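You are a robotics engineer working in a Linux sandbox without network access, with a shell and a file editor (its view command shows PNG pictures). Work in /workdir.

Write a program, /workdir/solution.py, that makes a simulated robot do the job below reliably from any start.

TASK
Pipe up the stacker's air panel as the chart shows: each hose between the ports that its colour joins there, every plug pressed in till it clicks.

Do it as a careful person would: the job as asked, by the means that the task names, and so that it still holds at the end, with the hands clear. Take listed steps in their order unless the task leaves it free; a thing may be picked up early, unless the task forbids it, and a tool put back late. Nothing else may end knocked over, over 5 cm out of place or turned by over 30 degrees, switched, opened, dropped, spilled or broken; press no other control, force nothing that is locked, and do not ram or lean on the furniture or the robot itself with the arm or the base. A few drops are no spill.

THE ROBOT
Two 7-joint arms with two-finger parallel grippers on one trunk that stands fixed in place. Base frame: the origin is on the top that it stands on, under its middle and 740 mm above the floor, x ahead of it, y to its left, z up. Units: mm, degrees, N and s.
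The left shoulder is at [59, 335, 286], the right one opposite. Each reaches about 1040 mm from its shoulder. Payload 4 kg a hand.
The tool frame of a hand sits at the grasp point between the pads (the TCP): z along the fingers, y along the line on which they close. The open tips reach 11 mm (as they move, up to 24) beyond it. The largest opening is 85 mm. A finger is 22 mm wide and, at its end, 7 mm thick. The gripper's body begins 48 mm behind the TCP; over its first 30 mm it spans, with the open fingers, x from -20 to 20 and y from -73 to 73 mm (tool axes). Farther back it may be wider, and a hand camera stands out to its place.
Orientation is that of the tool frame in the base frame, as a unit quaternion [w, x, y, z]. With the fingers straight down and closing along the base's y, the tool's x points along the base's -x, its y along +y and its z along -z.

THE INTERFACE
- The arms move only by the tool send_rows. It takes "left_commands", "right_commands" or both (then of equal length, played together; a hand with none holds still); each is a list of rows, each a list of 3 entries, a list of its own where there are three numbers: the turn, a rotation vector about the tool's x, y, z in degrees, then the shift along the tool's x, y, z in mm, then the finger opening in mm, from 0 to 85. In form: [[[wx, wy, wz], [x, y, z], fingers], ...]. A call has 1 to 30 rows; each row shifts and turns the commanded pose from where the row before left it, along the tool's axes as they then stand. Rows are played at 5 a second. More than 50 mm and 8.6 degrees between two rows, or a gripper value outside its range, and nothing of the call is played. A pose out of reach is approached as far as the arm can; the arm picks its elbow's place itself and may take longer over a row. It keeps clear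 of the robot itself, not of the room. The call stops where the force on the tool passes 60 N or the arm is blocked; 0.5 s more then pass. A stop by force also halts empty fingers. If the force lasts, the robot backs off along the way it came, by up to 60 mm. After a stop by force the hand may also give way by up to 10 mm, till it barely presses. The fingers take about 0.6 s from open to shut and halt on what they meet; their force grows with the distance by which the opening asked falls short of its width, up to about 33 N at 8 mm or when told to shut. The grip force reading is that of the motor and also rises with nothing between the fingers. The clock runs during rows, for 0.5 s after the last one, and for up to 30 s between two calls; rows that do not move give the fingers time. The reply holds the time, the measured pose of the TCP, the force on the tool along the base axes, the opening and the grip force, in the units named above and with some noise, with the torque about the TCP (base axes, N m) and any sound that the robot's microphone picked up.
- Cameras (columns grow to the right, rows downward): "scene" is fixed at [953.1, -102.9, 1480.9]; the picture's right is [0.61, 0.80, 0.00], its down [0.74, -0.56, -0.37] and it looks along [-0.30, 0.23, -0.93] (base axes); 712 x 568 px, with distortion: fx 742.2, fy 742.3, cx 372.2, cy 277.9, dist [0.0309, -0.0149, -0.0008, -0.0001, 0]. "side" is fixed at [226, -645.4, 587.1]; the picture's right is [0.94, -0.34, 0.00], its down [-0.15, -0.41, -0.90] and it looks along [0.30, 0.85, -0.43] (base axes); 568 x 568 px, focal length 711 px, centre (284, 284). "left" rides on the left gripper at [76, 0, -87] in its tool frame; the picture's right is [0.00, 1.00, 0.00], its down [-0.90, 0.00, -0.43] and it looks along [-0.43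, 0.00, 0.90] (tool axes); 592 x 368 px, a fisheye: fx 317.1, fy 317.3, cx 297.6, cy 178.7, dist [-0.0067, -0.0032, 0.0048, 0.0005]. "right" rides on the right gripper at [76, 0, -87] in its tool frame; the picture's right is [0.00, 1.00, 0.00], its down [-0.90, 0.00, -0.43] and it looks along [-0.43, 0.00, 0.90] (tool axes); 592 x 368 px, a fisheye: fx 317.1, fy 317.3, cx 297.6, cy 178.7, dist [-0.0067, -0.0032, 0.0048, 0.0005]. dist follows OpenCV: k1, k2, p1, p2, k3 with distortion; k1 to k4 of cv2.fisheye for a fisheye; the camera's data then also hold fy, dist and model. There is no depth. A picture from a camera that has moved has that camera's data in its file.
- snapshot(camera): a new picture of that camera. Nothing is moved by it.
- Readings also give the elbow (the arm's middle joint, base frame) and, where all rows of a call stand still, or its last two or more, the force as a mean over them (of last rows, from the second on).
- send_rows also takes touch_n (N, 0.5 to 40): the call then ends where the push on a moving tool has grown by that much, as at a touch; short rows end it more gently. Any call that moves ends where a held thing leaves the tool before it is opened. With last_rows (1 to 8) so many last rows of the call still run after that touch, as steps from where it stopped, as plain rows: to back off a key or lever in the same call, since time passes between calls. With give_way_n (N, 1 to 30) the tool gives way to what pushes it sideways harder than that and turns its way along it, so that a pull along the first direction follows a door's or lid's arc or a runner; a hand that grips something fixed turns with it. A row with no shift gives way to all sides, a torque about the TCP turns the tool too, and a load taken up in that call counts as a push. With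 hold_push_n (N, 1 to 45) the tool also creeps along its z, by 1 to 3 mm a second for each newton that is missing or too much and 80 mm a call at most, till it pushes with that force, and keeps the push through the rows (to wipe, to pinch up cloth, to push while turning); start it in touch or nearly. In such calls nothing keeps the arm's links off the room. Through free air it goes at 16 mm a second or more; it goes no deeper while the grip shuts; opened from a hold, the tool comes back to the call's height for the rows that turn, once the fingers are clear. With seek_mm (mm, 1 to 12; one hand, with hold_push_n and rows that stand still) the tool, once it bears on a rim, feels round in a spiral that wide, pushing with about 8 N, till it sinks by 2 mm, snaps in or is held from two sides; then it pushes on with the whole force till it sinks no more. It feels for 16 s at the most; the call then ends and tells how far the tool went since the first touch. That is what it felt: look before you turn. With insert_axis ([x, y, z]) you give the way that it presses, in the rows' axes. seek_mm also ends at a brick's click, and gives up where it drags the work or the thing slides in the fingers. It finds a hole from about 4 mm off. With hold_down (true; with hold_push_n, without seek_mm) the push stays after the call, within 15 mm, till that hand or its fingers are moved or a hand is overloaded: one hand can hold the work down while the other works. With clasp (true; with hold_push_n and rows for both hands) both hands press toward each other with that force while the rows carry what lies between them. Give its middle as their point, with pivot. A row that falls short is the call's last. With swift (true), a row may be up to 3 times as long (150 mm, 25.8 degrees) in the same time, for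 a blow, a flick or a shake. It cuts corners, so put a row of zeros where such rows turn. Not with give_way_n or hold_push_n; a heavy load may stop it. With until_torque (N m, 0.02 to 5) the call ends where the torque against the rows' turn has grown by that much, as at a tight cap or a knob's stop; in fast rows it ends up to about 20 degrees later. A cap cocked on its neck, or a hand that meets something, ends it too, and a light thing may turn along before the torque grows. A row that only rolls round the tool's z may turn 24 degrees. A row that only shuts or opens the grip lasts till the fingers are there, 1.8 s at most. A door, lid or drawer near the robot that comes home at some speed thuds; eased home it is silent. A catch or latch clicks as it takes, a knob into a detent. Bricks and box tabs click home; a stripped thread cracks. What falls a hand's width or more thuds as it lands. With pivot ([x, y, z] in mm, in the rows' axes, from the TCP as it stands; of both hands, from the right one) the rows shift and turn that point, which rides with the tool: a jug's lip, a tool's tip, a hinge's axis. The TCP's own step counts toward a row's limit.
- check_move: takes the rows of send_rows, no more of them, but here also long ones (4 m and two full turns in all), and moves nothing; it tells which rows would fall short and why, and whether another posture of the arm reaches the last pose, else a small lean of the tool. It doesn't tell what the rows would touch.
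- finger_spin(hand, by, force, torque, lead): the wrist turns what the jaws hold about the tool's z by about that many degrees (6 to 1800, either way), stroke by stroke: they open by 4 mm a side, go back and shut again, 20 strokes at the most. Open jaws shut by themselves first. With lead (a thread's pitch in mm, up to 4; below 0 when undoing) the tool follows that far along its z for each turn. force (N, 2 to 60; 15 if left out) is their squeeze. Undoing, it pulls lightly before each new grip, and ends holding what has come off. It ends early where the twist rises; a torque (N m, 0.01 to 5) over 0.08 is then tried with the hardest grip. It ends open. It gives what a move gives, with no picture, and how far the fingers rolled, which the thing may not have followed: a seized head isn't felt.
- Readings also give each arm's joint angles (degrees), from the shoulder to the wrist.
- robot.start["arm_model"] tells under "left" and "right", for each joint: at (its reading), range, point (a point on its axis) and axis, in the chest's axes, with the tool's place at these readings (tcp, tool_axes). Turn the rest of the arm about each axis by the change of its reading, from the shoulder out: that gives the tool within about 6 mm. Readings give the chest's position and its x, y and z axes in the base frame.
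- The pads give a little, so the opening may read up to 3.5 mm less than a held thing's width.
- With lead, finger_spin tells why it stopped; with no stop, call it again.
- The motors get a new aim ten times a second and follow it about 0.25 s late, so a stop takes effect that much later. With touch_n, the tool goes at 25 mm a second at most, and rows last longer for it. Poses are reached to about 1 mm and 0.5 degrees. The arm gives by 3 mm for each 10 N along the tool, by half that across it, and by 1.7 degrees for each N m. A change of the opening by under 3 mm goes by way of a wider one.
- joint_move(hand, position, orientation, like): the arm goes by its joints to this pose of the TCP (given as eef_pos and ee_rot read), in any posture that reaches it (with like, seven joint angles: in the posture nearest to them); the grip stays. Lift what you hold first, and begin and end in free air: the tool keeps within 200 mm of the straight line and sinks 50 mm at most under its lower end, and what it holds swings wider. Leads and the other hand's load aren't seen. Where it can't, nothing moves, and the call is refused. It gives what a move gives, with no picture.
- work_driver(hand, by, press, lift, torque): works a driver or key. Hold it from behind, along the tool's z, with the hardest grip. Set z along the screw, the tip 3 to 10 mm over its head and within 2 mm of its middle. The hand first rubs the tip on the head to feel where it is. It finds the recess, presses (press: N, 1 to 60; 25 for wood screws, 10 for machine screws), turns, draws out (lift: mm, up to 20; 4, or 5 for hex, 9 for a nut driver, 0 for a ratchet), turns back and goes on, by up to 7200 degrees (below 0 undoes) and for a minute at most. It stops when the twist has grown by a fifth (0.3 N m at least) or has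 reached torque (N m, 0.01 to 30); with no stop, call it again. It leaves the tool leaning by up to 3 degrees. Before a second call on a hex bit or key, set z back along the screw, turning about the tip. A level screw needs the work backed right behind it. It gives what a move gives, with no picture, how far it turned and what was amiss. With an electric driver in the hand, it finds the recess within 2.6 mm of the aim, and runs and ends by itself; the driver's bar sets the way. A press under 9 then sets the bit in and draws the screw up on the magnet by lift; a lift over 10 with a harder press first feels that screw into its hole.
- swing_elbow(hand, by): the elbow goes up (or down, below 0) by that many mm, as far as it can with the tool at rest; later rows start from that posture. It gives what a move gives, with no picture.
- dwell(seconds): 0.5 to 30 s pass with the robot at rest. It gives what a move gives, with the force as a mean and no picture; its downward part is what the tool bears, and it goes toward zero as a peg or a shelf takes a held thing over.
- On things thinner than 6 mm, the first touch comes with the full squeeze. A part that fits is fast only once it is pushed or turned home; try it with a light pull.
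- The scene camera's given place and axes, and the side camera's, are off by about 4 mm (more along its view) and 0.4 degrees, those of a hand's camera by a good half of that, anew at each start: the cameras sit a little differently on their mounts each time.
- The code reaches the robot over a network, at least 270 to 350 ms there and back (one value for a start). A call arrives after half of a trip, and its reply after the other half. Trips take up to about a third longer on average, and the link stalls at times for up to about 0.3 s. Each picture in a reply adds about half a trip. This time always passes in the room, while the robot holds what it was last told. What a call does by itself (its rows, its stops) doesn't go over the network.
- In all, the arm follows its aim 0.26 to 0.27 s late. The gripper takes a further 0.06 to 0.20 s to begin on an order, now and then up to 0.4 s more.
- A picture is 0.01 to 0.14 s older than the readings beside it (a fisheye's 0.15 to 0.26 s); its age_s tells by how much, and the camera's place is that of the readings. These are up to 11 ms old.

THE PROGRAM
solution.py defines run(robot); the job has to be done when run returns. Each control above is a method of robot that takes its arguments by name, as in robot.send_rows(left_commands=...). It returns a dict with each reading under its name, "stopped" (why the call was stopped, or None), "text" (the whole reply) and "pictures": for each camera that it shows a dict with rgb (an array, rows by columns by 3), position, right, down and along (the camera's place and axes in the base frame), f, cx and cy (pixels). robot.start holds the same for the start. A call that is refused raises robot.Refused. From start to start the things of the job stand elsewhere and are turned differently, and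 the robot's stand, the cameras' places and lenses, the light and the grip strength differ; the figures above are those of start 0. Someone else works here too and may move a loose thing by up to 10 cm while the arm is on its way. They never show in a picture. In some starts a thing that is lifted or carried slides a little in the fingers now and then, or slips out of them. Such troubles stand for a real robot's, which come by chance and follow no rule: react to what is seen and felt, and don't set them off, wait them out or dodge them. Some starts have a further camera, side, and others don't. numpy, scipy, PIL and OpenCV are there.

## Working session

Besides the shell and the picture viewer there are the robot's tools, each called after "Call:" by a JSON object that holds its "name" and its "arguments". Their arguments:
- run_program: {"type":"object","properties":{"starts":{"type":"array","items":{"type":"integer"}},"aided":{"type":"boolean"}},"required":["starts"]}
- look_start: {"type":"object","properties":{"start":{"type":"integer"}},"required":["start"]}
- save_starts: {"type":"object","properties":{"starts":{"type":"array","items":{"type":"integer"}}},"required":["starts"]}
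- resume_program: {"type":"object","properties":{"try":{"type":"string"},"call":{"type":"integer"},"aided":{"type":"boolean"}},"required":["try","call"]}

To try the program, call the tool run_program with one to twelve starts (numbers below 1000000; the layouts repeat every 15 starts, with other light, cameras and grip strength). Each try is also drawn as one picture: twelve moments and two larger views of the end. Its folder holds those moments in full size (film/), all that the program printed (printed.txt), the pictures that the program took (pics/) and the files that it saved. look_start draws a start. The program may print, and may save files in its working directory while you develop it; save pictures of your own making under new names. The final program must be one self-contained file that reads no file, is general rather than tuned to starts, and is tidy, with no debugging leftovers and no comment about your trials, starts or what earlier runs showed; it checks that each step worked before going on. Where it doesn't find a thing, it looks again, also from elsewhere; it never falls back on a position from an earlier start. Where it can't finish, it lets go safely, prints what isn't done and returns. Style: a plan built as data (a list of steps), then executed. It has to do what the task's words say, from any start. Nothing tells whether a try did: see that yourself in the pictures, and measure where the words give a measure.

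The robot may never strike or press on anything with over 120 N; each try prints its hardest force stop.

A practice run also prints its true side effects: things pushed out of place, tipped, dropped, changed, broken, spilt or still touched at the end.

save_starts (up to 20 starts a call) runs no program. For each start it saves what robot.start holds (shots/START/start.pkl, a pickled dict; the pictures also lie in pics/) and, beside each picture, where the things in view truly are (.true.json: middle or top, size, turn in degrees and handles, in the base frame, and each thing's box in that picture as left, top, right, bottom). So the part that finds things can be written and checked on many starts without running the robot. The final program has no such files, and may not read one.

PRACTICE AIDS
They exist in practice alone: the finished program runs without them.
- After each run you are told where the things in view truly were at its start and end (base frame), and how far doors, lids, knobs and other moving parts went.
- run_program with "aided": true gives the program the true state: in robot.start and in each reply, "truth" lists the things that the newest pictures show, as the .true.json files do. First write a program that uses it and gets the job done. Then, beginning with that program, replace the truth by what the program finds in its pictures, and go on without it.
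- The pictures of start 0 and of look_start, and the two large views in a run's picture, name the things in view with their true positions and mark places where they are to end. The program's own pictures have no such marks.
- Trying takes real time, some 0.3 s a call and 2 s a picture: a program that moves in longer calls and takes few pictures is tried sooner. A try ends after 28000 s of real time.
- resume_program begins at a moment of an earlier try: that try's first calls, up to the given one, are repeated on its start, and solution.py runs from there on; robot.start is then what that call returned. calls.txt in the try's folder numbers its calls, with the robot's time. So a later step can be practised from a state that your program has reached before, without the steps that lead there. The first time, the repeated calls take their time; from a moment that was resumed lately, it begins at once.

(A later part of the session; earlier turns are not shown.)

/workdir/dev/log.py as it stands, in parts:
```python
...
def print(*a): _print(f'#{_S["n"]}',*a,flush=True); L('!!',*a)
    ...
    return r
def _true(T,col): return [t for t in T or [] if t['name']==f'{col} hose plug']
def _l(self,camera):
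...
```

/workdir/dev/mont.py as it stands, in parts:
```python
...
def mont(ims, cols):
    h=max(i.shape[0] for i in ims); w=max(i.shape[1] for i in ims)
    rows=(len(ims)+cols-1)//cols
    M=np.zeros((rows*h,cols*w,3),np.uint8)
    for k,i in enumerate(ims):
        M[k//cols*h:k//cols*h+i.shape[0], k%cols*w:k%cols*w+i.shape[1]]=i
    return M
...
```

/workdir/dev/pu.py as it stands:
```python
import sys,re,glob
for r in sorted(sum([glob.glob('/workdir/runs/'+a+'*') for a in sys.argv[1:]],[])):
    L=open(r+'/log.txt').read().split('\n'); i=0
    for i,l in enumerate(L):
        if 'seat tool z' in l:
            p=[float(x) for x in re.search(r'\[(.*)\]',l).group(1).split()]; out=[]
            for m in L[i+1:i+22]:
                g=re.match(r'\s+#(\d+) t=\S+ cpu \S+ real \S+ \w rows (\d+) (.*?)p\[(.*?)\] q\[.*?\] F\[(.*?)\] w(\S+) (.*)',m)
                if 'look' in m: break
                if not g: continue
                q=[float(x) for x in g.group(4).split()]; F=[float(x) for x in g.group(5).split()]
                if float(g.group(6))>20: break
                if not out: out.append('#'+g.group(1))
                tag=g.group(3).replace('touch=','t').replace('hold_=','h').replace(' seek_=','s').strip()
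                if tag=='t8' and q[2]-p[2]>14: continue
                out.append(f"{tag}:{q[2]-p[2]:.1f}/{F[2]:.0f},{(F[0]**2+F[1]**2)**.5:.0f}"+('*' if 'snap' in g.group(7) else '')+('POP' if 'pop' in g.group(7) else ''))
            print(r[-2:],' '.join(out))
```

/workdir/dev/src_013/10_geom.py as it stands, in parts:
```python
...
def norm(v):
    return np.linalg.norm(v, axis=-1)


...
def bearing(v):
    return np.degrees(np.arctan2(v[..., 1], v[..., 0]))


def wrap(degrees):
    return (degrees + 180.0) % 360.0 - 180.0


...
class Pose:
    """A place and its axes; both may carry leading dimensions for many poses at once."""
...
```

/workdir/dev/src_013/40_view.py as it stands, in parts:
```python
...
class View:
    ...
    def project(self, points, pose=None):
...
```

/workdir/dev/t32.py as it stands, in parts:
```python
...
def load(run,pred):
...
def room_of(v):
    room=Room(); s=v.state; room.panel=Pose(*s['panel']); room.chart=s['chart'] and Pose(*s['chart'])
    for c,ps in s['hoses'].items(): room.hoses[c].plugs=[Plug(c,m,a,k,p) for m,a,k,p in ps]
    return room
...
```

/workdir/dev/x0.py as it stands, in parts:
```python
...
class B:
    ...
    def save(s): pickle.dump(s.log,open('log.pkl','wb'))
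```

```bash
cd /workdir/dev; cat lg.py sh.py t34.py; python3 pu.py 013 > o1.txt; wc -l o1.txt; grep -vc '\*' o1.txt;  awk 'NF>6' o1.txt | cut -c1-200 | head -40
```

```text
import sys,re
run=sys.argv[1]; a,b=int(sys.argv[2]),int(sys.argv[3]); n=0; full=len(sys.argv)>4
for l in open(f'/workdir/runs/{run}/log.txt'):
    m=re.match(r'\s+#(\d+)',l)
    if m: n=int(m.group(1))
    if a<=n<=b:
        l=re.sub(r' t=\d+ cpu \d+ real \d+| cpu \d+|\.0\b','',l.strip())
        l=re.sub(r'the force on the tool changed by as much.*','TOUCH',l); l=re.sub(r'it sank and bears.*','SANK',l)
        l=re.sub(r'stopped.*: |; the commanded pose.*| \(the readings.*','',l); l=re.sub(r'\(look<|<fit|<execute','',l); l=re.sub(r'\s+',' ',l).replace('[ ','[').replace(' ]',']')
        if not full:
            if l.startswith('route'): continue
            l=re.sub(r' q\[[^]]*\]','',l)
            if ' dq ' in l: l=re.sub(r' F\[[^]]*\]','',l)
        print(l[:230])
# sh.py run n n n ... : montage of logged pictures
from lib import *
D=readlog(sys.argv[1]); ims=[]
for a in sys.argv[2:]:
    d=min(D,key=lambda d:abs(d['n']-int(a))); im=d['pic']['rgb'].copy()
    if d['cam']=='scene': im=im[60:428,60:652].copy()
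    ims.append(cv2.putText(im,f"{d['n']} {d['cam']}",(4,14),0,.5,(255,0,255),1))
save('m1',mont(ims,2 if len(ims)<=4 else 3))
from t32 import *
ims=[]
for run,ns in [a.split(':') for a in sys.argv[1:]]:
    ns=[int(x) for x in ns.split(',')]
    for v in load(run if '_' in run else '012_start'+run,lambda d:d['n'] in ns):
        im=v.raw.copy()
        if v.cam=='scene': im=im[60:428,60:652].copy()
        ims.append(cv2.putText(im,f"{run[-2:]} {v.n} {v.cam}",(4,14),0,.5,(255,0,255),1))
save('m1',cv2.resize(mont(ims,3 if len(ims)<=9 else 4),None,fx=.8,fy=.8,interpolation=cv2.INTER_AREA))
118 o1.txt
2
30 #122 t5:6.8/-4,1 h16:4.4/12,6 h22:3.1/19,6 h28:-2.2/23,6* h2:-2.2/2,5
30 #381 t5:8.7/-3,0 h16s5:3.9/7,1 h22:2.5/19,11 h28:-4.3/21,9* h2:-4.1/3,10
31 #60 t5:8.1/-2,1 h16:5.8/11,4 h22s5:3.2/8,2 h28:-2.3/19,3* h2:-1.9/4,8
31 #110 t5:11.8/1,1 h16s5:-0.6/7,1 h22:-1.2/19,5 h28:-4.1/24,5 h2:-3.4/4,5
31 #210 t5:11.8/1,1 h16s5:5.4/7,2 h22s5:2.8/8,2 h28:-2.9/20,3* h2:-2.7/4,6
34 #137 t5:22.7/1,1 h16s5:14.4/8,0 h22s5:10.0/8,1 h28s5:0.0/9,2* h2:0.0/2,1
35 #424 t5:8.2/-4,2 h16:6.4/8,5 h22s5:3.9/8,0 h28:-0.3/18,10* h2:-0.1/5,9
36 #277 t5:5.9/-2,2 h16:3.1/12,4 h22:1.3/19,4 h28:-2.8/24,5* h2:-2.8/3,4
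40 #135 t5:6.4/-3,2 h16:4.2/12,3 h22:1.8/20,4 h28:-5.7/20,3* h2:-5.6/3,4
40 #403 t5:14.3/-0,1 h16s5:11.6/8,0 h22s5:-3.4/8,1 h28:-5.0/22,5 h2:-4.6/3,4
42 #234 t5:7.2/4,1 h16:2.7/10,4 h22:1.3/18,5 h28:-2.9/23,4* h2:-3.3/5,5
```

```bash
cd /workdir/dev; python3 lg.py 013_start41 58 116 | grep -v " dq \| rows " | cut -c1-260 | head -60; python3 lg.py 013_start34 52 79 | grep -v " dq \| rows " | cut -c1-260 | head -30
```

```text
#59 look left hanging<g) true [([661, 338, 242], 68, 10), ([685, 417, 358], 69, 0)]
in-hand err (n,y,a) [0.6 -0. 1.9] tilt believed 0 true 0
hanging None true rel [-24.6 -78.6 -119.3] az -107
turn False D from 125 bend 102 finish 4.7
miss [-0.3 0.1 -2.] 0.2deg
#61 look left press_in<seat_first) true [([670, 343, 32], 73, 6), ([685, 416, 80], 69, 0)]
in-hand err (n,y,a) [-0.1 -0.5 2.] tilt believed 0 true 0
seat tool z [668.5 419.3 76.8]
miss [-0.5 -1.8 0.6] 0.6deg
miss [-0.5 1.3 4.6] 0.3deg
miss [-3.2 -0. -2.7] 1.0deg
#69 look left press_in<seat_first) true [([672, 345, 32], 73, 2), ([686, 418, 59], 70, 2)]
refresh [683. 336.4 30.] ax[25 -16 -96] m0.53 v1 err[11.4 -8.8 -3.4] tilt 17/2
#72 look left look_at<look_anew) true [([672, 345, 32], 73, 2), ([686, 418, 59], 70, 2)]
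refresh [634.6 394.1 75.7] ax[28 84 -46] m0.40 v1 err[-51. -22.7 16.] tilt 62/2
miss [-0.4 -0.3 -2.] 0.1deg
#77 look left look_at<look_anew) true [([672, 345, 32], 73, 2), ([686, 418, 59], 70, 2)]
refresh
miss [-0.4 -1.1 -1.6] 0.1deg
#81 look left look_at<look_anew) true [([672, 345, 32], 73, 2), ([686, 418, 59], 70, 2)]
refresh [661.9 171.2 177.5] ax[8 -59 80] m0.39 v1 err[-10. -174.7 146.7] tilt 37/2
#83 look left look_at<look_anew) true [([672, 345, 32], 73, 2), ([686, 418, 59], 70, 2)]
refresh
#86 look left look_at<look_anew) true [([672, 345, 32], 73, 2), ([686, 418, 59], 70, 2)]
refresh
#88 look left look_at<look_anew) true [([672, 345, 32], 73, 2), ([686, 418, 59], 70, 2)]
refresh
#91 look left look_at<look_anew) true [([672, 345, 32], 73, 2), ([686, 418, 59], 70, 2)]
refresh [686.6 346.1 14.2] ax[-8 100 -2] m0.37 v1f err[14.5 2.6 -17.9] tilt 89/2
#93 look left look_at<look_anew) true [([672, 345, 32], 73, 2), ([686, 418, 59], 70, 2)]
refresh
#97 look left look_at<look_anew) true [([672, 345, 32], 73, 2), ([686, 418, 59], 70, 2)]
refresh [363. 208.5 218.8] ax[76 65 -2] m0.40 v1 err[-307.9 -135.5 186.7] tilt 89/2
#99 look left look_at<look_anew) true [([672, 345, 32], 73, 2), ([686, 418, 59], 70, 2)]
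refresh [264. 128.8 227.] ax[56 48 68] m0.43 v1 err[-407.2 -215.5 196.] tilt 47/2
#101 look left look_at<look_anew) true [([672, 345, 32], 73, 2), ([686, 418, 59], 70, 2)]
refresh [722.4 450.5 32.] ax[-7 -3 -100] m0.66 v1 err[36.3 32.4 -28.5] tilt 4/2
#103 look left look_at<look_anew) true [([714, 368, 32], 86, 11), ([686, 418, 59], 70, 2)]
refresh
#108 look left look_at<look_anew) true [([697, 341, 24], 68, 11), ([686, 417, 59], 70, 2)]
refresh [694.4 314. 12.] ax[24 39 -89] m0.71 v1 err[-2.2 -26.4 -13.4] tilt 27/11
#114 look left look_at<look_anew) true [([697, 341, 24], 68, 11), ([686, 417, 59], 70, 2)]
refresh [705.9 348.5 17.1] ax[12 -4 -99] m0.37 v1 err[9.1 7.4 -8.4] tilt 7/11
#116 look left look_at<look_anew) true [([697, 341, 24], 68, 11), ([686, 417, 59], 70, 2)]
refresh
!! fit the black hose: no loose black plug can be made out
== fit red 2
refresh [792.5 543.9 7.8] ax[-24 -97 0] m0.52 v1f err[1.1 -0.5 -0.2] tilt 90/90 | [839. 532.4 7.8] ax[-22 -98 1] m0.46 v1f err[1.6 -0. -0.2] tilt 90/90
miss [0.8 -0.2 6.6] 0.5deg
#57 look left press_in<seat_first) true [([685, 334, 124], -49, 65), ([721, 383, 59], -82, 0)]
refresh
miss [1.8 -0.5 1.2] 0.1deg
#61 look left look_at<look_anew) true [([671, 384, 51], -81, 34), ([721, 383, 59], -82, 0)]
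refresh
#64 look left look_at<look_anew) true [([671, 384, 51], -81, 34), ([721, 383, 59], -82, 0)]
refresh
#66 look left look_at<look_anew) true [([671, 384, 51], -81, 34), ([721, 383, 59], -82, 0)]
refresh
#71 look left look_at<look_anew) true [([671, 384, 51], -81, 34), ([721, 383, 59], -82, 0)]
refresh
#73 look left look_at<look_anew) true [([671, 384, 51], -81, 34), ([721, 383, 59], -82, 0)]
refresh [655.7 153.5 186.9] ax[-5 26 97] m0.45 v1 err[-15.4 -230.1 137.3] tilt 15/34
#75 look left look_at<look_anew) true [([671, 384, 51], -81, 34), ([721, 383, 59], -82, 0)]
refresh
miss [-1. -0.2 -1.7] 0.0deg
#79 look left look_at<look_anew) true [([671, 384, 51], -81, 34), ([721, 383, 59], -82, 0)]
refresh
!! fit the black hose: no loose black plug can be made out
== fit red 2
refresh
```

```bash
cd /workdir/dev; cat > v1.py <<'EOF'
# v1.py run:n,n ... : crops round the true loose plugs (circled) of the current colour; add 'f' for full pictures
from t32 import *
ims=[]; full=sys.argv[1]=='f'
for run,ns in [a.split(':') for a in sys.argv[1+full:]]:
    ns=[int(x) for x in ns.split(',')]
    run=sorted(glob.glob(f'/workdir/runs/*_start{run}'))[-1].split('/')[-1]
    for v in load(run,lambda d:d['n'] in ns):
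        im=v.raw.copy(); col=v.state['col']; room=room_of(v)
        T=[t for t in v.truth or [] if t['name']==f'{col} hose plug']
        for t in T: cv2.circle(im,tuple(int(x) for x in v.project(np.array(t['centre'],float))),26,(255,0,255),1)
        if v.cam=='scene': im=im[60:428,60:652].copy()
        ims.append(cv2.putText(im,f"{run[-2:]} {v.n} {v.cam}",(4,14),0,.5,(255,0,255),1))
save('m1',cv2.resize(mont(ims,3 if len(ims)<=9 else 4),None,fx=.85,fy=.85,interpolation=cv2.INTER_AREA))
EOF
python3 v1.py 41:69,72,77,81,83,86,88,101,108 && cp m1.png m2.png; python3 v1.py 34:57,61,64,66,71,73,75,79,190
```

```text
(no output)
```

View /workdir/dev/m2.png

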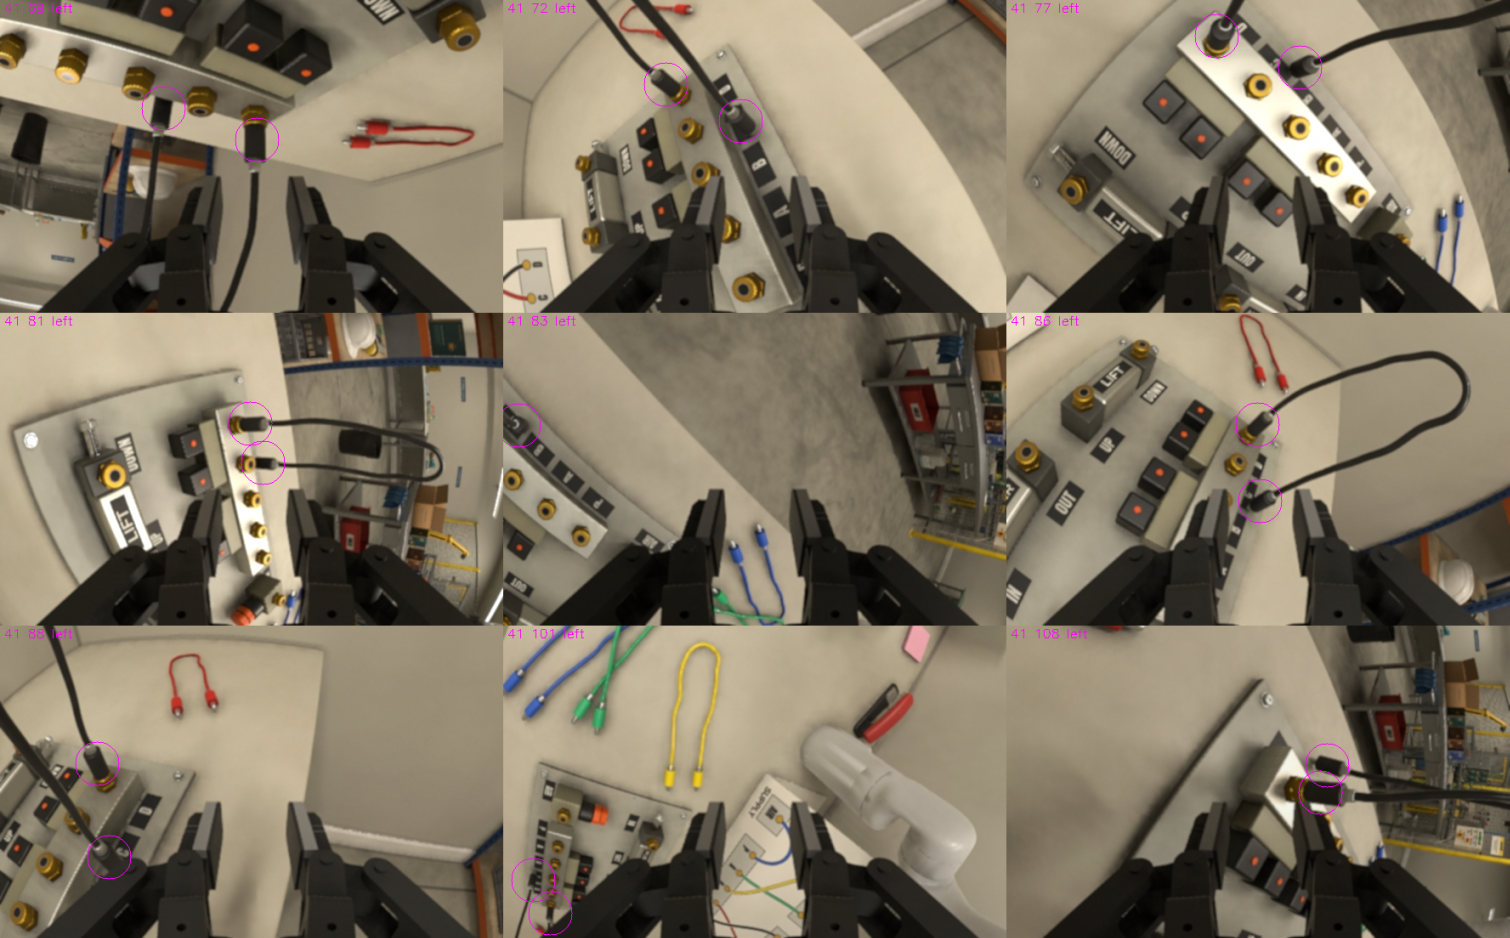

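View /workdir/dev/m1.png

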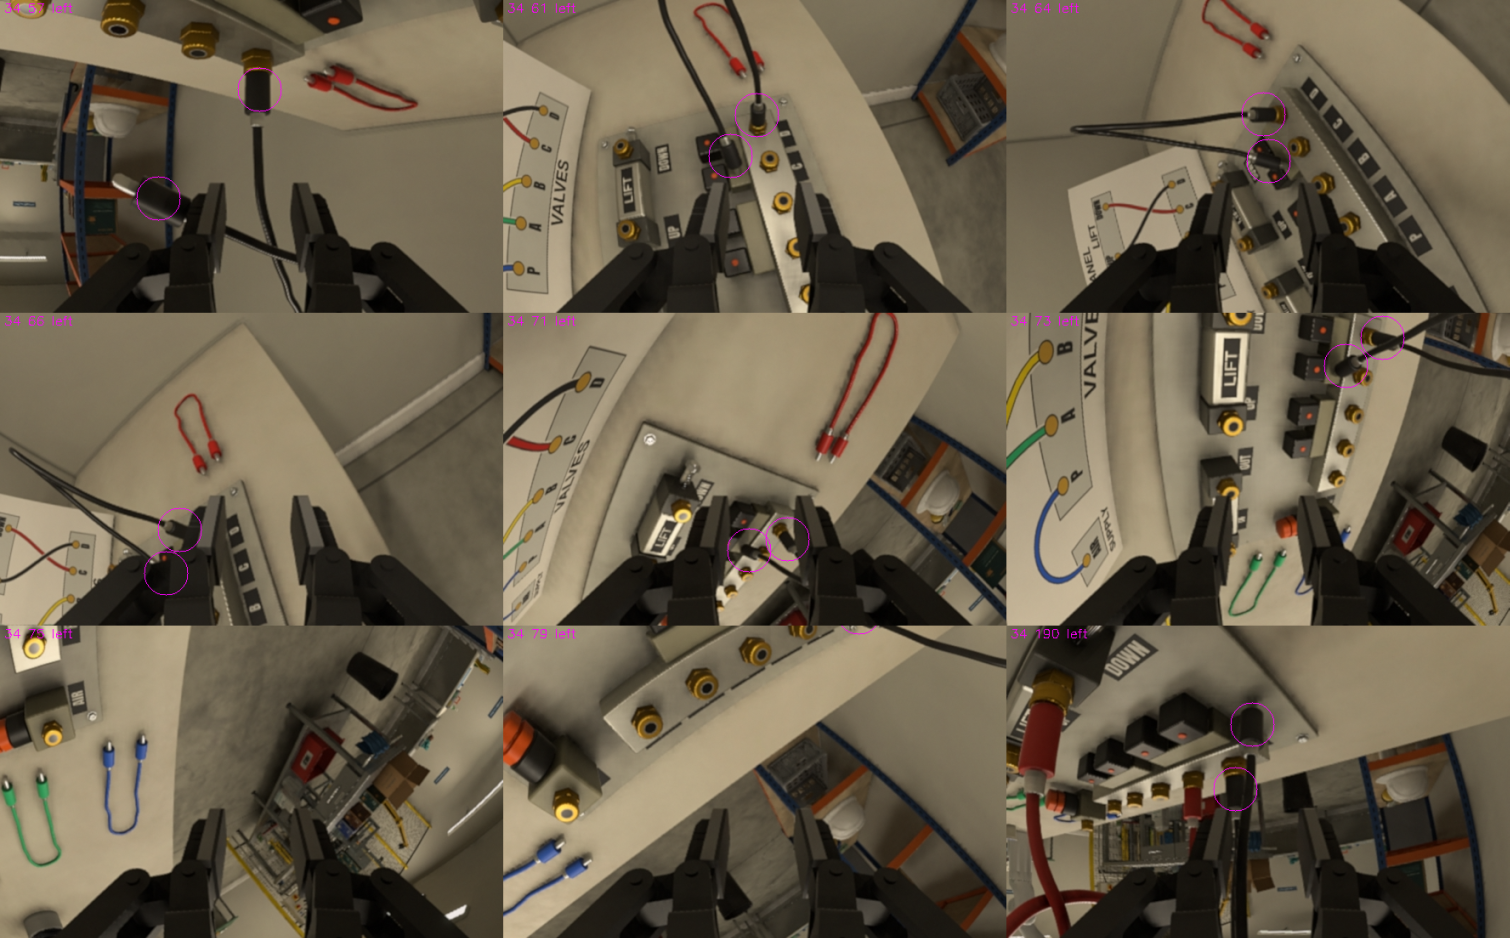

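```bash
cd /workdir/dev; python3 lg.py 013_start34 31 58 | cut -c1-200; cat > t42.py <<'EOF'
from t32 import *
import re
# for every first plug: planned landing, and the true place of the other plug while hanging, at the hover, after release and later
for run in sorted(glob.glob('/workdir/runs/'+sys.argv[1]+'*')):
    name=run.split('/')[-1]; D=[]
    with open(run+'/log.pkl','rb') as f:
        while True:
            try: d=pickle.load(f); d['pic']=None; D.append(d)
            except EOFError: break
    for i,d in enumerate(D):
        if d['who']=='look<press_in<seat_first' and d['state']['grip'] is None:
            col=d['state']['col']; P=Pose(*d['state']['panel']); yaw=bearing(P.R[:,0]); H=d['state']['hoses'][col]; a=H[0][0]
            def rel(e):
                T=[t for t in e['truth'] or [] if t['name']==col+' hose plug']
                if len(T)<2: return '   -   '
                T.sort(key=lambda t:norm((t['centre']-a)[:2])); r=T[1]['centre']-a
                return f"{wrap(bearing(r)-yaw):4.0f}/{norm(r[:2]):.0f}/z{T[1]['centre'][2]}/t{T[1]['tilt']}"
            hang=[e for e in D[max(0,i-6):i] if 'hanging' in e['who']][-1:]
            print(name[-2:],d['n'],col[:3],H[0][3],f"plan {wrap(bearing(H[1][0]-a)-yaw):4.0f} | hang",*[rel(e) for e in hang],'| hover',rel(D[i-1]),'| after',rel(d),'| next',rel(D[i+1]))
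EOF
python3 t42.py 013
```

```text
#31 look left look_at<look_anew) true [([648, 559, 9], -133, 87), ([681, 577, 9], -165, 92)]
refresh [681.4 574.6 8.1] ax[-26 96 1] m1.08 v2f err[0. -1. -0.9] tilt 90/92
first_plug black left cost 15.5 tilt 35 plug [198.6 164. 8.1] x-from -120 -> D from 135 bend -102 top 133
#32 l rows 1 p[661.4 563.4 87.8] F[-0.1 -0.3 -0.2] w32.3
#33 l dq 6 p[977.7 491.4 275.4] w32.3
#34 l dq 1 p[695.9 522.4 84.5] w32.3
#35 look left refresh<g) true [([648, 559, 9], -133, 87), ([681, 577, 9], -165, 92)]
refresh [681.7 574.9 7.9] ax[-27 96 2] m1.01 v2f err[0.2 -0.6 -1.] tilt 89/92
#36 l rows 7 touch=12 p[687.7 548.3 42.6] F[0.5 -0.3 0.] w32.3
miss [-1. -1.1 -1.6] 0.2deg
#37 l rows 6 touch=6 p[685.2 562.6 27.3] F[-0.4 0.8 -0.5] w32.3
miss [-0.2 1. 1.1] 0.2deg
#38 l rows 1 p[685.4 561.9 27.5] F[-0.2 -0. 0.1] w15.7
#39 look left take<seat_first) true [([646, 556, 9], -130, 87), ([681, 577, 8], -165, 92)]
in-hand err (n,y,a) [0. -0.2 0.7] tilt believed 91 true 92
#40 l rows 9 p[685.8 561.6 152.9] F[-0.2 0.3 0.2] w15.7
#41 l dq 0 p[677.2 560.5 202.6] w15.7
refused joint_move was refus from [-16 62 -38 41 -114 -98 67] to [-9 21 -2 109 -133 8 -42] w15.7 p[677.2 560.5 202.6] -> [700.9 381.8 294.6]
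#43 l dq 2 p[764.3 470.9 232.1] w15.7
#44 l dq 5 p[700.8 381.6 294.7] w15.7
#45 r rows 0 p[449.5 -510.9 399.9] F[0. 0. -0.1] w85.3
#46 look left hanging<g) true [([724, 350, 273], -78, 28), ([720, 382, 279], -82, 1)]
in-hand err (n,y,a) [0.7 0.1 0.8] tilt believed 0 true 1
#47 r rows 0 p[449.4 -511. 399.9] F[0.3 -0.1 -0.2] w85.3
#48 look left hanging<g) true [([724, 350, 273], -78, 28), ([720, 382, 279], -82, 1)]
in-hand err (n,y,a) [0.7 0.1 0.8] tilt believed 0 true 1
hanging None true rel [3.4 -31.6 -8.5] az -84
turn False D from 135 bend -102 finish 7.4
#49 l rows 17 p[701.1 382.6 97.9] F[-0.1 -0.3 -0.6] w15.7
#50 look left press_in<seat_first) true [([725, 351, 77], -78, 28), ([721, 383, 83], -82, 1)]
in-hand err (n,y,a) [0. 0.3 0.4] tilt believed 0 true 1
seat tool z [700.9 381.8 74.6]
#51 l rows 2 touch=8 p[701.3 381.6 90.9] F[0.3 0. -0.7] w15.7
#52 l rows 7 touch=5 p[701.7 381.6 84.2] F[0.2 1.2 -0.3] w15.9 TOUCH
miss [0.8 -0.2 6.6] 0.5deg
#53 l rows 4 hold_=16 seek_=5 p[701. 382.7 72.4] F[-2.2 1.6 7.5] w15.9 snap [[-0.7, 0.8, -7.9]] SANK
#54 l rows 4 hold_=2 p[700.8 382.7 72.3] F[1. 0.5 2.2] w15.9
#55 l rows 1 p[699.8 383.3 70.4] F[0.2 0.4 0.7] w31.6
#56 l rows 7 touch=7 p[671.2 383.2 135.1] F[0.6 0.2 0.2] w31.6
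#57 look left press_in<seat_first) true [([685, 334, 124], -49, 65), ([721, 383, 59], -82, 0)]
refresh
#58 l rows 11 touch=7 p[579.3 383.7 193.9] F[-0.3 -0.1 0.2] w31.6
miss [1.8 -0.5 1.2] 0.1deg
30 105 red DOWN plan  -41 | hang  -40/80/z181.0/t10 | hover  -35/77/z24.0/t8 | after  -35/77/z24.0/t8 | next  -35/77/z24.0/t8
30 195 bla UP plan   48 | hang  -63/94/z228.0/t13 | hover  -72/72/z32.0/t7 | after  -75/61/z32.0/t5 | next  -75/61/z32.0/t5
30 258 yel IN plan  -49 | hang  -48/81/z175.0/t10 | hover  -42/70/z32.0/t9 | after  -42/70/z32.0/t8 | next  -42/70/z32.0/t8
30 316 gre A plan  136 | hang  142/78/z176.0/t9 | hover  127/72/z32.0/t5 | after  126/69/z32.0/t0 | next  126/69/z32.0/t0
30 369 blu AIR plan  -57 | hang  -58/85/z259.0/t10 | hover  -58/81/z24.0/t8 | after  -55/78/z24.0/t5 | next  -55/78/z24.0/t5
31 68 bla D plan   21 | hang   21/83/z243.0/t10 | hover   22/85/z24.0/t4 | after   21/68/z24.0/t11 | next   21/68/z24.0/t11
31 195 red DOWN plan  -73 | hang  -72/98/z53.0/t9 | hover  -71/105/z32.0/t10 | after  -71/103/z32.0/t9 | next  -71/103/z32.0/t9
31 285 gre A plan  132 | hang  131/78/z175.0/t10 | hover  129/72/z32.0/t8 | after  129/69/z32.0/t1 | next  129/69/z32.0/t1
31 346 yel IN plan  -49 | hang  -49/82/z171.0/t11 | hover  -49/81/z32.0/t6 | after  -44/62/z32.0/t8 | next  -44/62/z32.0/t8
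31 401 blu AIR plan  -48 | hang  -48/83/z180.0/t11 | hover  -47/80/z32.0/t7 | after  -47/69/z32.0/t8 | next  -47/69/z32.0/t8
32 43 gre OUT plan -114 | hang -114/77/z187.0/t10 | hover -113/81/z32.0/t5 | after -112/74/z32.0/t5 | next -112/74/z32.0/t5
32 101 yel B plan -129 | hang -128/81/z166.0/t10 | hover -125/80/z24.0/t6 | after -124/78/z24.0/t3 | next -124/78/z24.0/t3
32 148 blu AIR plan  -45 | hang  -45/84/z180.0/t11 | hover  -46/81/z32.0/t7 | after  -47/72/z32.0/t5 | next  -47/72/z32.0/t5
32 201 bla D plan   23 | hang   21/83/z91.0/t10 | hover   21/78/z24.0/t6 | after   21/76/z24.0/t3 | next   21/76/z24.0/t3
32 258 red C plan   93 | hang  104/80/z169.0/t14 | hover  110/72/z32.0/t8 | after  117/55/z32.0/t11 | next  117/55/z32.0/t11
33 40 gre OUT plan -114 | hang -113/78/z185.0/t10 | hover -114/75/z32.0/t6 | after -111/64/z32.0/t6 | next -111/64/z32.0/t6
33 109 yel B plan -131 | hang -128/83/z164.0/t10 | hover -127/82/z24.0/t5 | after -126/80/z24.0/t3 | next -126/80/z24.0/t3
33 160 blu AIR plan  -48 | hang  -48/64/z219.0/t15 | hover  -46/56/z31.0/t15 | after  -46/56/z31.0/t15 | next  -46/56/z31.0/t15
33 221 bla D plan   59 | hang   57/82/z93.0/t11 | hover   56/82/z32.0/t4 | after   57/77/z32.0/t2 | next   57/77/z32.0/t2
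33 347 red C plan  -64 | hang  -64/80/z249.0/t10 | hover  -63/78/z24.0/t6 | after  -63/78/z24.0/t6 | next  -63/78/z24.0/t6
34 57 bla D plan   33 | hang -129/32/z273.0/t28 | hover -127/31/z77.0/t28 | after -172/60/z124.0/t65 | next  132/50/z51.0/t34
34 145 red DOWN plan -138 | hang   85/42/z209.0/t14 | hover   61/44/z29.0/t35 | after  147/124/z13.0/t62 | next  147/124/z13.0/t62
34 266 yel IN plan  -46 | hang  -45/82/z174.0/t10 | hover  -45/81/z32.0/t6 | after  -44/79/z32.0/t1 | next  -44/79/z32.0/t1
34 317 gre A plan  126 | hang  126/81/z170.0/t10 | hover  124/71/z32.0/t7 | after  124/70/z32.0/t5 | next  124/70/z32.0/t5
34 373 blu P plan -113 | hang -112/83/z165.0/t10 | hover -112/80/z24.0/t7 | after -111/71/z24.0/t3 | next -111/71/z24.0/t3
35 72 bla D plan   18 | hang   59/82/z164.0/t10 | hover   60/79/z32.0/t5 | after   62/75/z32.0/t1 | next   62/75/z32.0/t1
35 137 red DOWN plan  -72 | hang  -74/84/z255.0/t9 | hover  -88/73/z43.0/t5 | after  -81/63/z32.0/t9 | next  -81/63/z32.0/t9
35 260 yel IN plan  -44 | hang  -47/82/z175.0/t10 | hover  -47/71/z32.0/t9 | after  -47/70/z32.0/t6 | next  -47/70/z32.0/t6
35 327 gre A plan  -44 | hang  -44/76/z257.0/t11 | hover  -44/70/z32.0/t8 | after  -44/69/z32.0/t4 | next  -44/69/z32.0/t4
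35 432 blu P plan  103 | hang  103/82/z166.0/t11 | hover  108/70/z32.0/t9 | after  108/67/z32.0/t7 | next  108/67/z32.0/t7
36 53 bla D plan   21 | hang   23/81/z246.0/t10 | hover   23/81/z24.0/t6 | after   23/76/z24.0/t4 | next   23/76/z24.0/t4
36 107 red DOWN plan  -72 | hang  -80/79/z180.0/t10 | hover  -66/75/z32.0/t7 | after  -66/75/z32.0/t7 | next  -66/75/z32.0/t7
36 184 yel IN plan  -48 | hang  -51/83/z253.0/t11 | hover  -49/83/z32.0/t7 | after  -47/67/z32.0/t8 | next  -47/67/z32.0/t8
36 233 gre A plan  138 | hang  140/79/z177.0/t10 | hover  133/72/z32.0/t7 | after  133/70/z32.0/t3 | next  133/70/z32.0/t3
36 285 blu P plan -108 | hang -108/82/z168.0/t11 | hover -109/79/z24.0/t7 | after -108/76/z24.0/t2 | next -108/76/z24.0/t2
39 46 gre OUT plan -127 | hang -127/79/z185.0/t10 | hover -127/74/z32.0/t7 | after -108/51/z32.0/t11 | next -108/51/z32.0/t11
39 103 yel B plan -134 | hang -142/84/z161.0/t10 | hover -111/74/z24.0/t8 | after -111/71/z24.0/t5 | next -111/71/z24.0/t5
39 148 blu AIR plan  -46 | hang  -45/82/z183.0/t10 | hover  -46/76/z32.0/t8 | after  -43/69/z32.0/t6 | next  -43/69/z32.0/t6
39 198 bla D plan   23 | hang   23/83/z92.0/t11 | hover   22/74/z24.0/t9 | after   22/73/z24.0/t5 | next   22/73/z24.0/t5
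39 246 red DOWN plan  -69 | hang  -69/81/z178.0/t11 | hover  -68/79/z32.0/t7 | after  -68/76/z32.0/t2 | next  -68/76/z32.0/t2
40 66 bla D plan   22 | hang   22/87/z251.0/t9 | hover   24/73/z24.0/t6 | after   24/71/z24.0/t3 | next   24/71/z24.0/t3
40 143 red DOWN plan  -74 | hang  -85/82/z176.0/t10 | hover  -63/72/z32.0/t9 | after  -62/69/z32.0/t4 | next  -62/69/z32.0/t4
40 247 yel IN plan  -43 | hang  -41/85/z171.0/t10 | hover  -42/82/z32.0/t7 | after  -42/71/z32.0/t6 | next  -42/71/z32.0/t6
40 303 gre A plan  133 | hang  -16/21/z75.0/t22 | hover   20/56/z54.0/t37 | after   21/54/z53.0/t42 | next   21/54/z53.0/t42
40 389 blu P plan -107 | hang -110/83/z245.0/t11 | hover  -93/82/z24.0/t6 | after  -90/73/z24.0/t4 | next  -90/73/z24.0/t4
41 69 bla D plan -133 | hang -152/82/z242.0/t10 | hover -147/75/z32.0/t6 | after -146/73/z32.0/t2 | next -146/73/z32.0/t2
41 176 red DOWN plan -143 | hang -145/81/z177.0/t10 | hover -147/73/z32.0/t9 | after -146/71/z32.0/t7 | next -146/71/z32.0/t7
41 243 yel IN plan  -47 | hang  -53/84/z251.0/t10 | hover  -36/83/z32.0/t5 | after  -35/68/z32.0/t6 | next  -35/68/z32.0/t6
41 309 gre OUT plan  144 | hang  142/81/z175.0/t11 | hover  144/71/z32.0/t11 | after  142/68/z32.0/t8 | next  142/68/z32.0/t8
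41 371 blu AIR plan  -59 | hang  -56/82/z262.0/t11 | hover  -57/80/z24.0/t8 | after  -57/77/z24.0/t6 | next  -57/77/z24.0/t6
42 64 bla D plan   13 | hang   14/99/z116.0/t10 | hover   19/100/z24.0/t8 | after   19/99/z24.0/t7 | next   19/99/z24.0/t7
42 142 red DOWN plan -136 | hang -143/82/z178.0/t10 | hover -127/76/z32.0/t8 | after -127/75/z32.0/t6 | next -127/75/z32.0/t6
42 242 yel IN plan  -45 | hang  -46/86/z249.0/t10 | hover  -33/79/z32.0/t10 | after  -33/77/z32.0/t8 | next  -33/77/z32.0/t8
42 299 gre A plan  138 | hang  -18/16/z85.0/t22 | hover   30/61/z54.0/t6 | after   40/49/z51.0/t34 | next   40/49/z51.0/t34
42 415 blu P plan -109 | hang -111/83/z248.0/t11 | hover -111/79/z24.0/t7 | after -107/69/z24.0/t6 | next -107/69/z24.0/t6
43 51 gre OUT plan -111 | hang -111/78/z185.0/t10 | hover -128/79/z32.0/t4 | after -128/79/z32.0/t4 | next -128/79/z32.0/t4
43 100 yel B plan -118 | hang -117/81/z166.0/t10 | hover -117/76/z24.0/t6 | after -116/74/z24.0/t5 | next -116/74/z24.0/t5
43 147 blu AIR plan  -54 | hang  -54/82/z181.0/t11 | hover  -53/83/z24.0/t7 | after  -54/80/z24.0/t4 | next  -54/80/z24.0/t4
43 201 bla D plan   33 | hang   34/85/z90.0/t11 | hover   35/80/z24.0/t7 | after   34/79/z24.0/t4 | next   34/79/z24.0/t4
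43 266 red DOWN plan  -58 | hang  -57/80/z180.0/t11 | hover  -58/73/z32.0/t9 | after  -58/71/z32.0/t4 | next  -58/71/z32.0/t4
```

```bash
cd /workdir/dev; wc -l src/*.py; ls /workdir/runs | tail -30; cat build.sh
```

```text
    45 src/00_head.py
    31 src/05_things.py
   145 src/10_geom.py
   137 src/20_arm.py
   229 src/30_room.py
   152 src/40_view.py
   123 src/45_panel.py
    86 src/48_outline.py
   159 src/50_plugs.py
    86 src/60_rig.py
   216 src/65_route.py
   541 src/70_plan.py
   219 src/75_watch.py
   302 src/80_job.py
  2471 total
008_start9
009_start0
009_start6
009_start9
010_start9
011_start0
012_start16
012_start17
012_start18
012_start19
012_start20
012_start22
012_start23
012_start25
012_start26
012_start27
012_start28
012_start29
013_start30
013_start31
013_start32
013_start33
013_start34
013_start35
013_start36
013_start39
013_start40
013_start41
013_start42
013_start43
#!/bin/bash
cd /workdir/dev
if [ "$1" = final ]; then cat src/*.py > ../solution.py; else cat src/*.py log.py $1 > ../solution.py; fi
python3 -m py_compile ../solution.py && wc -l ../solution.py; date
```

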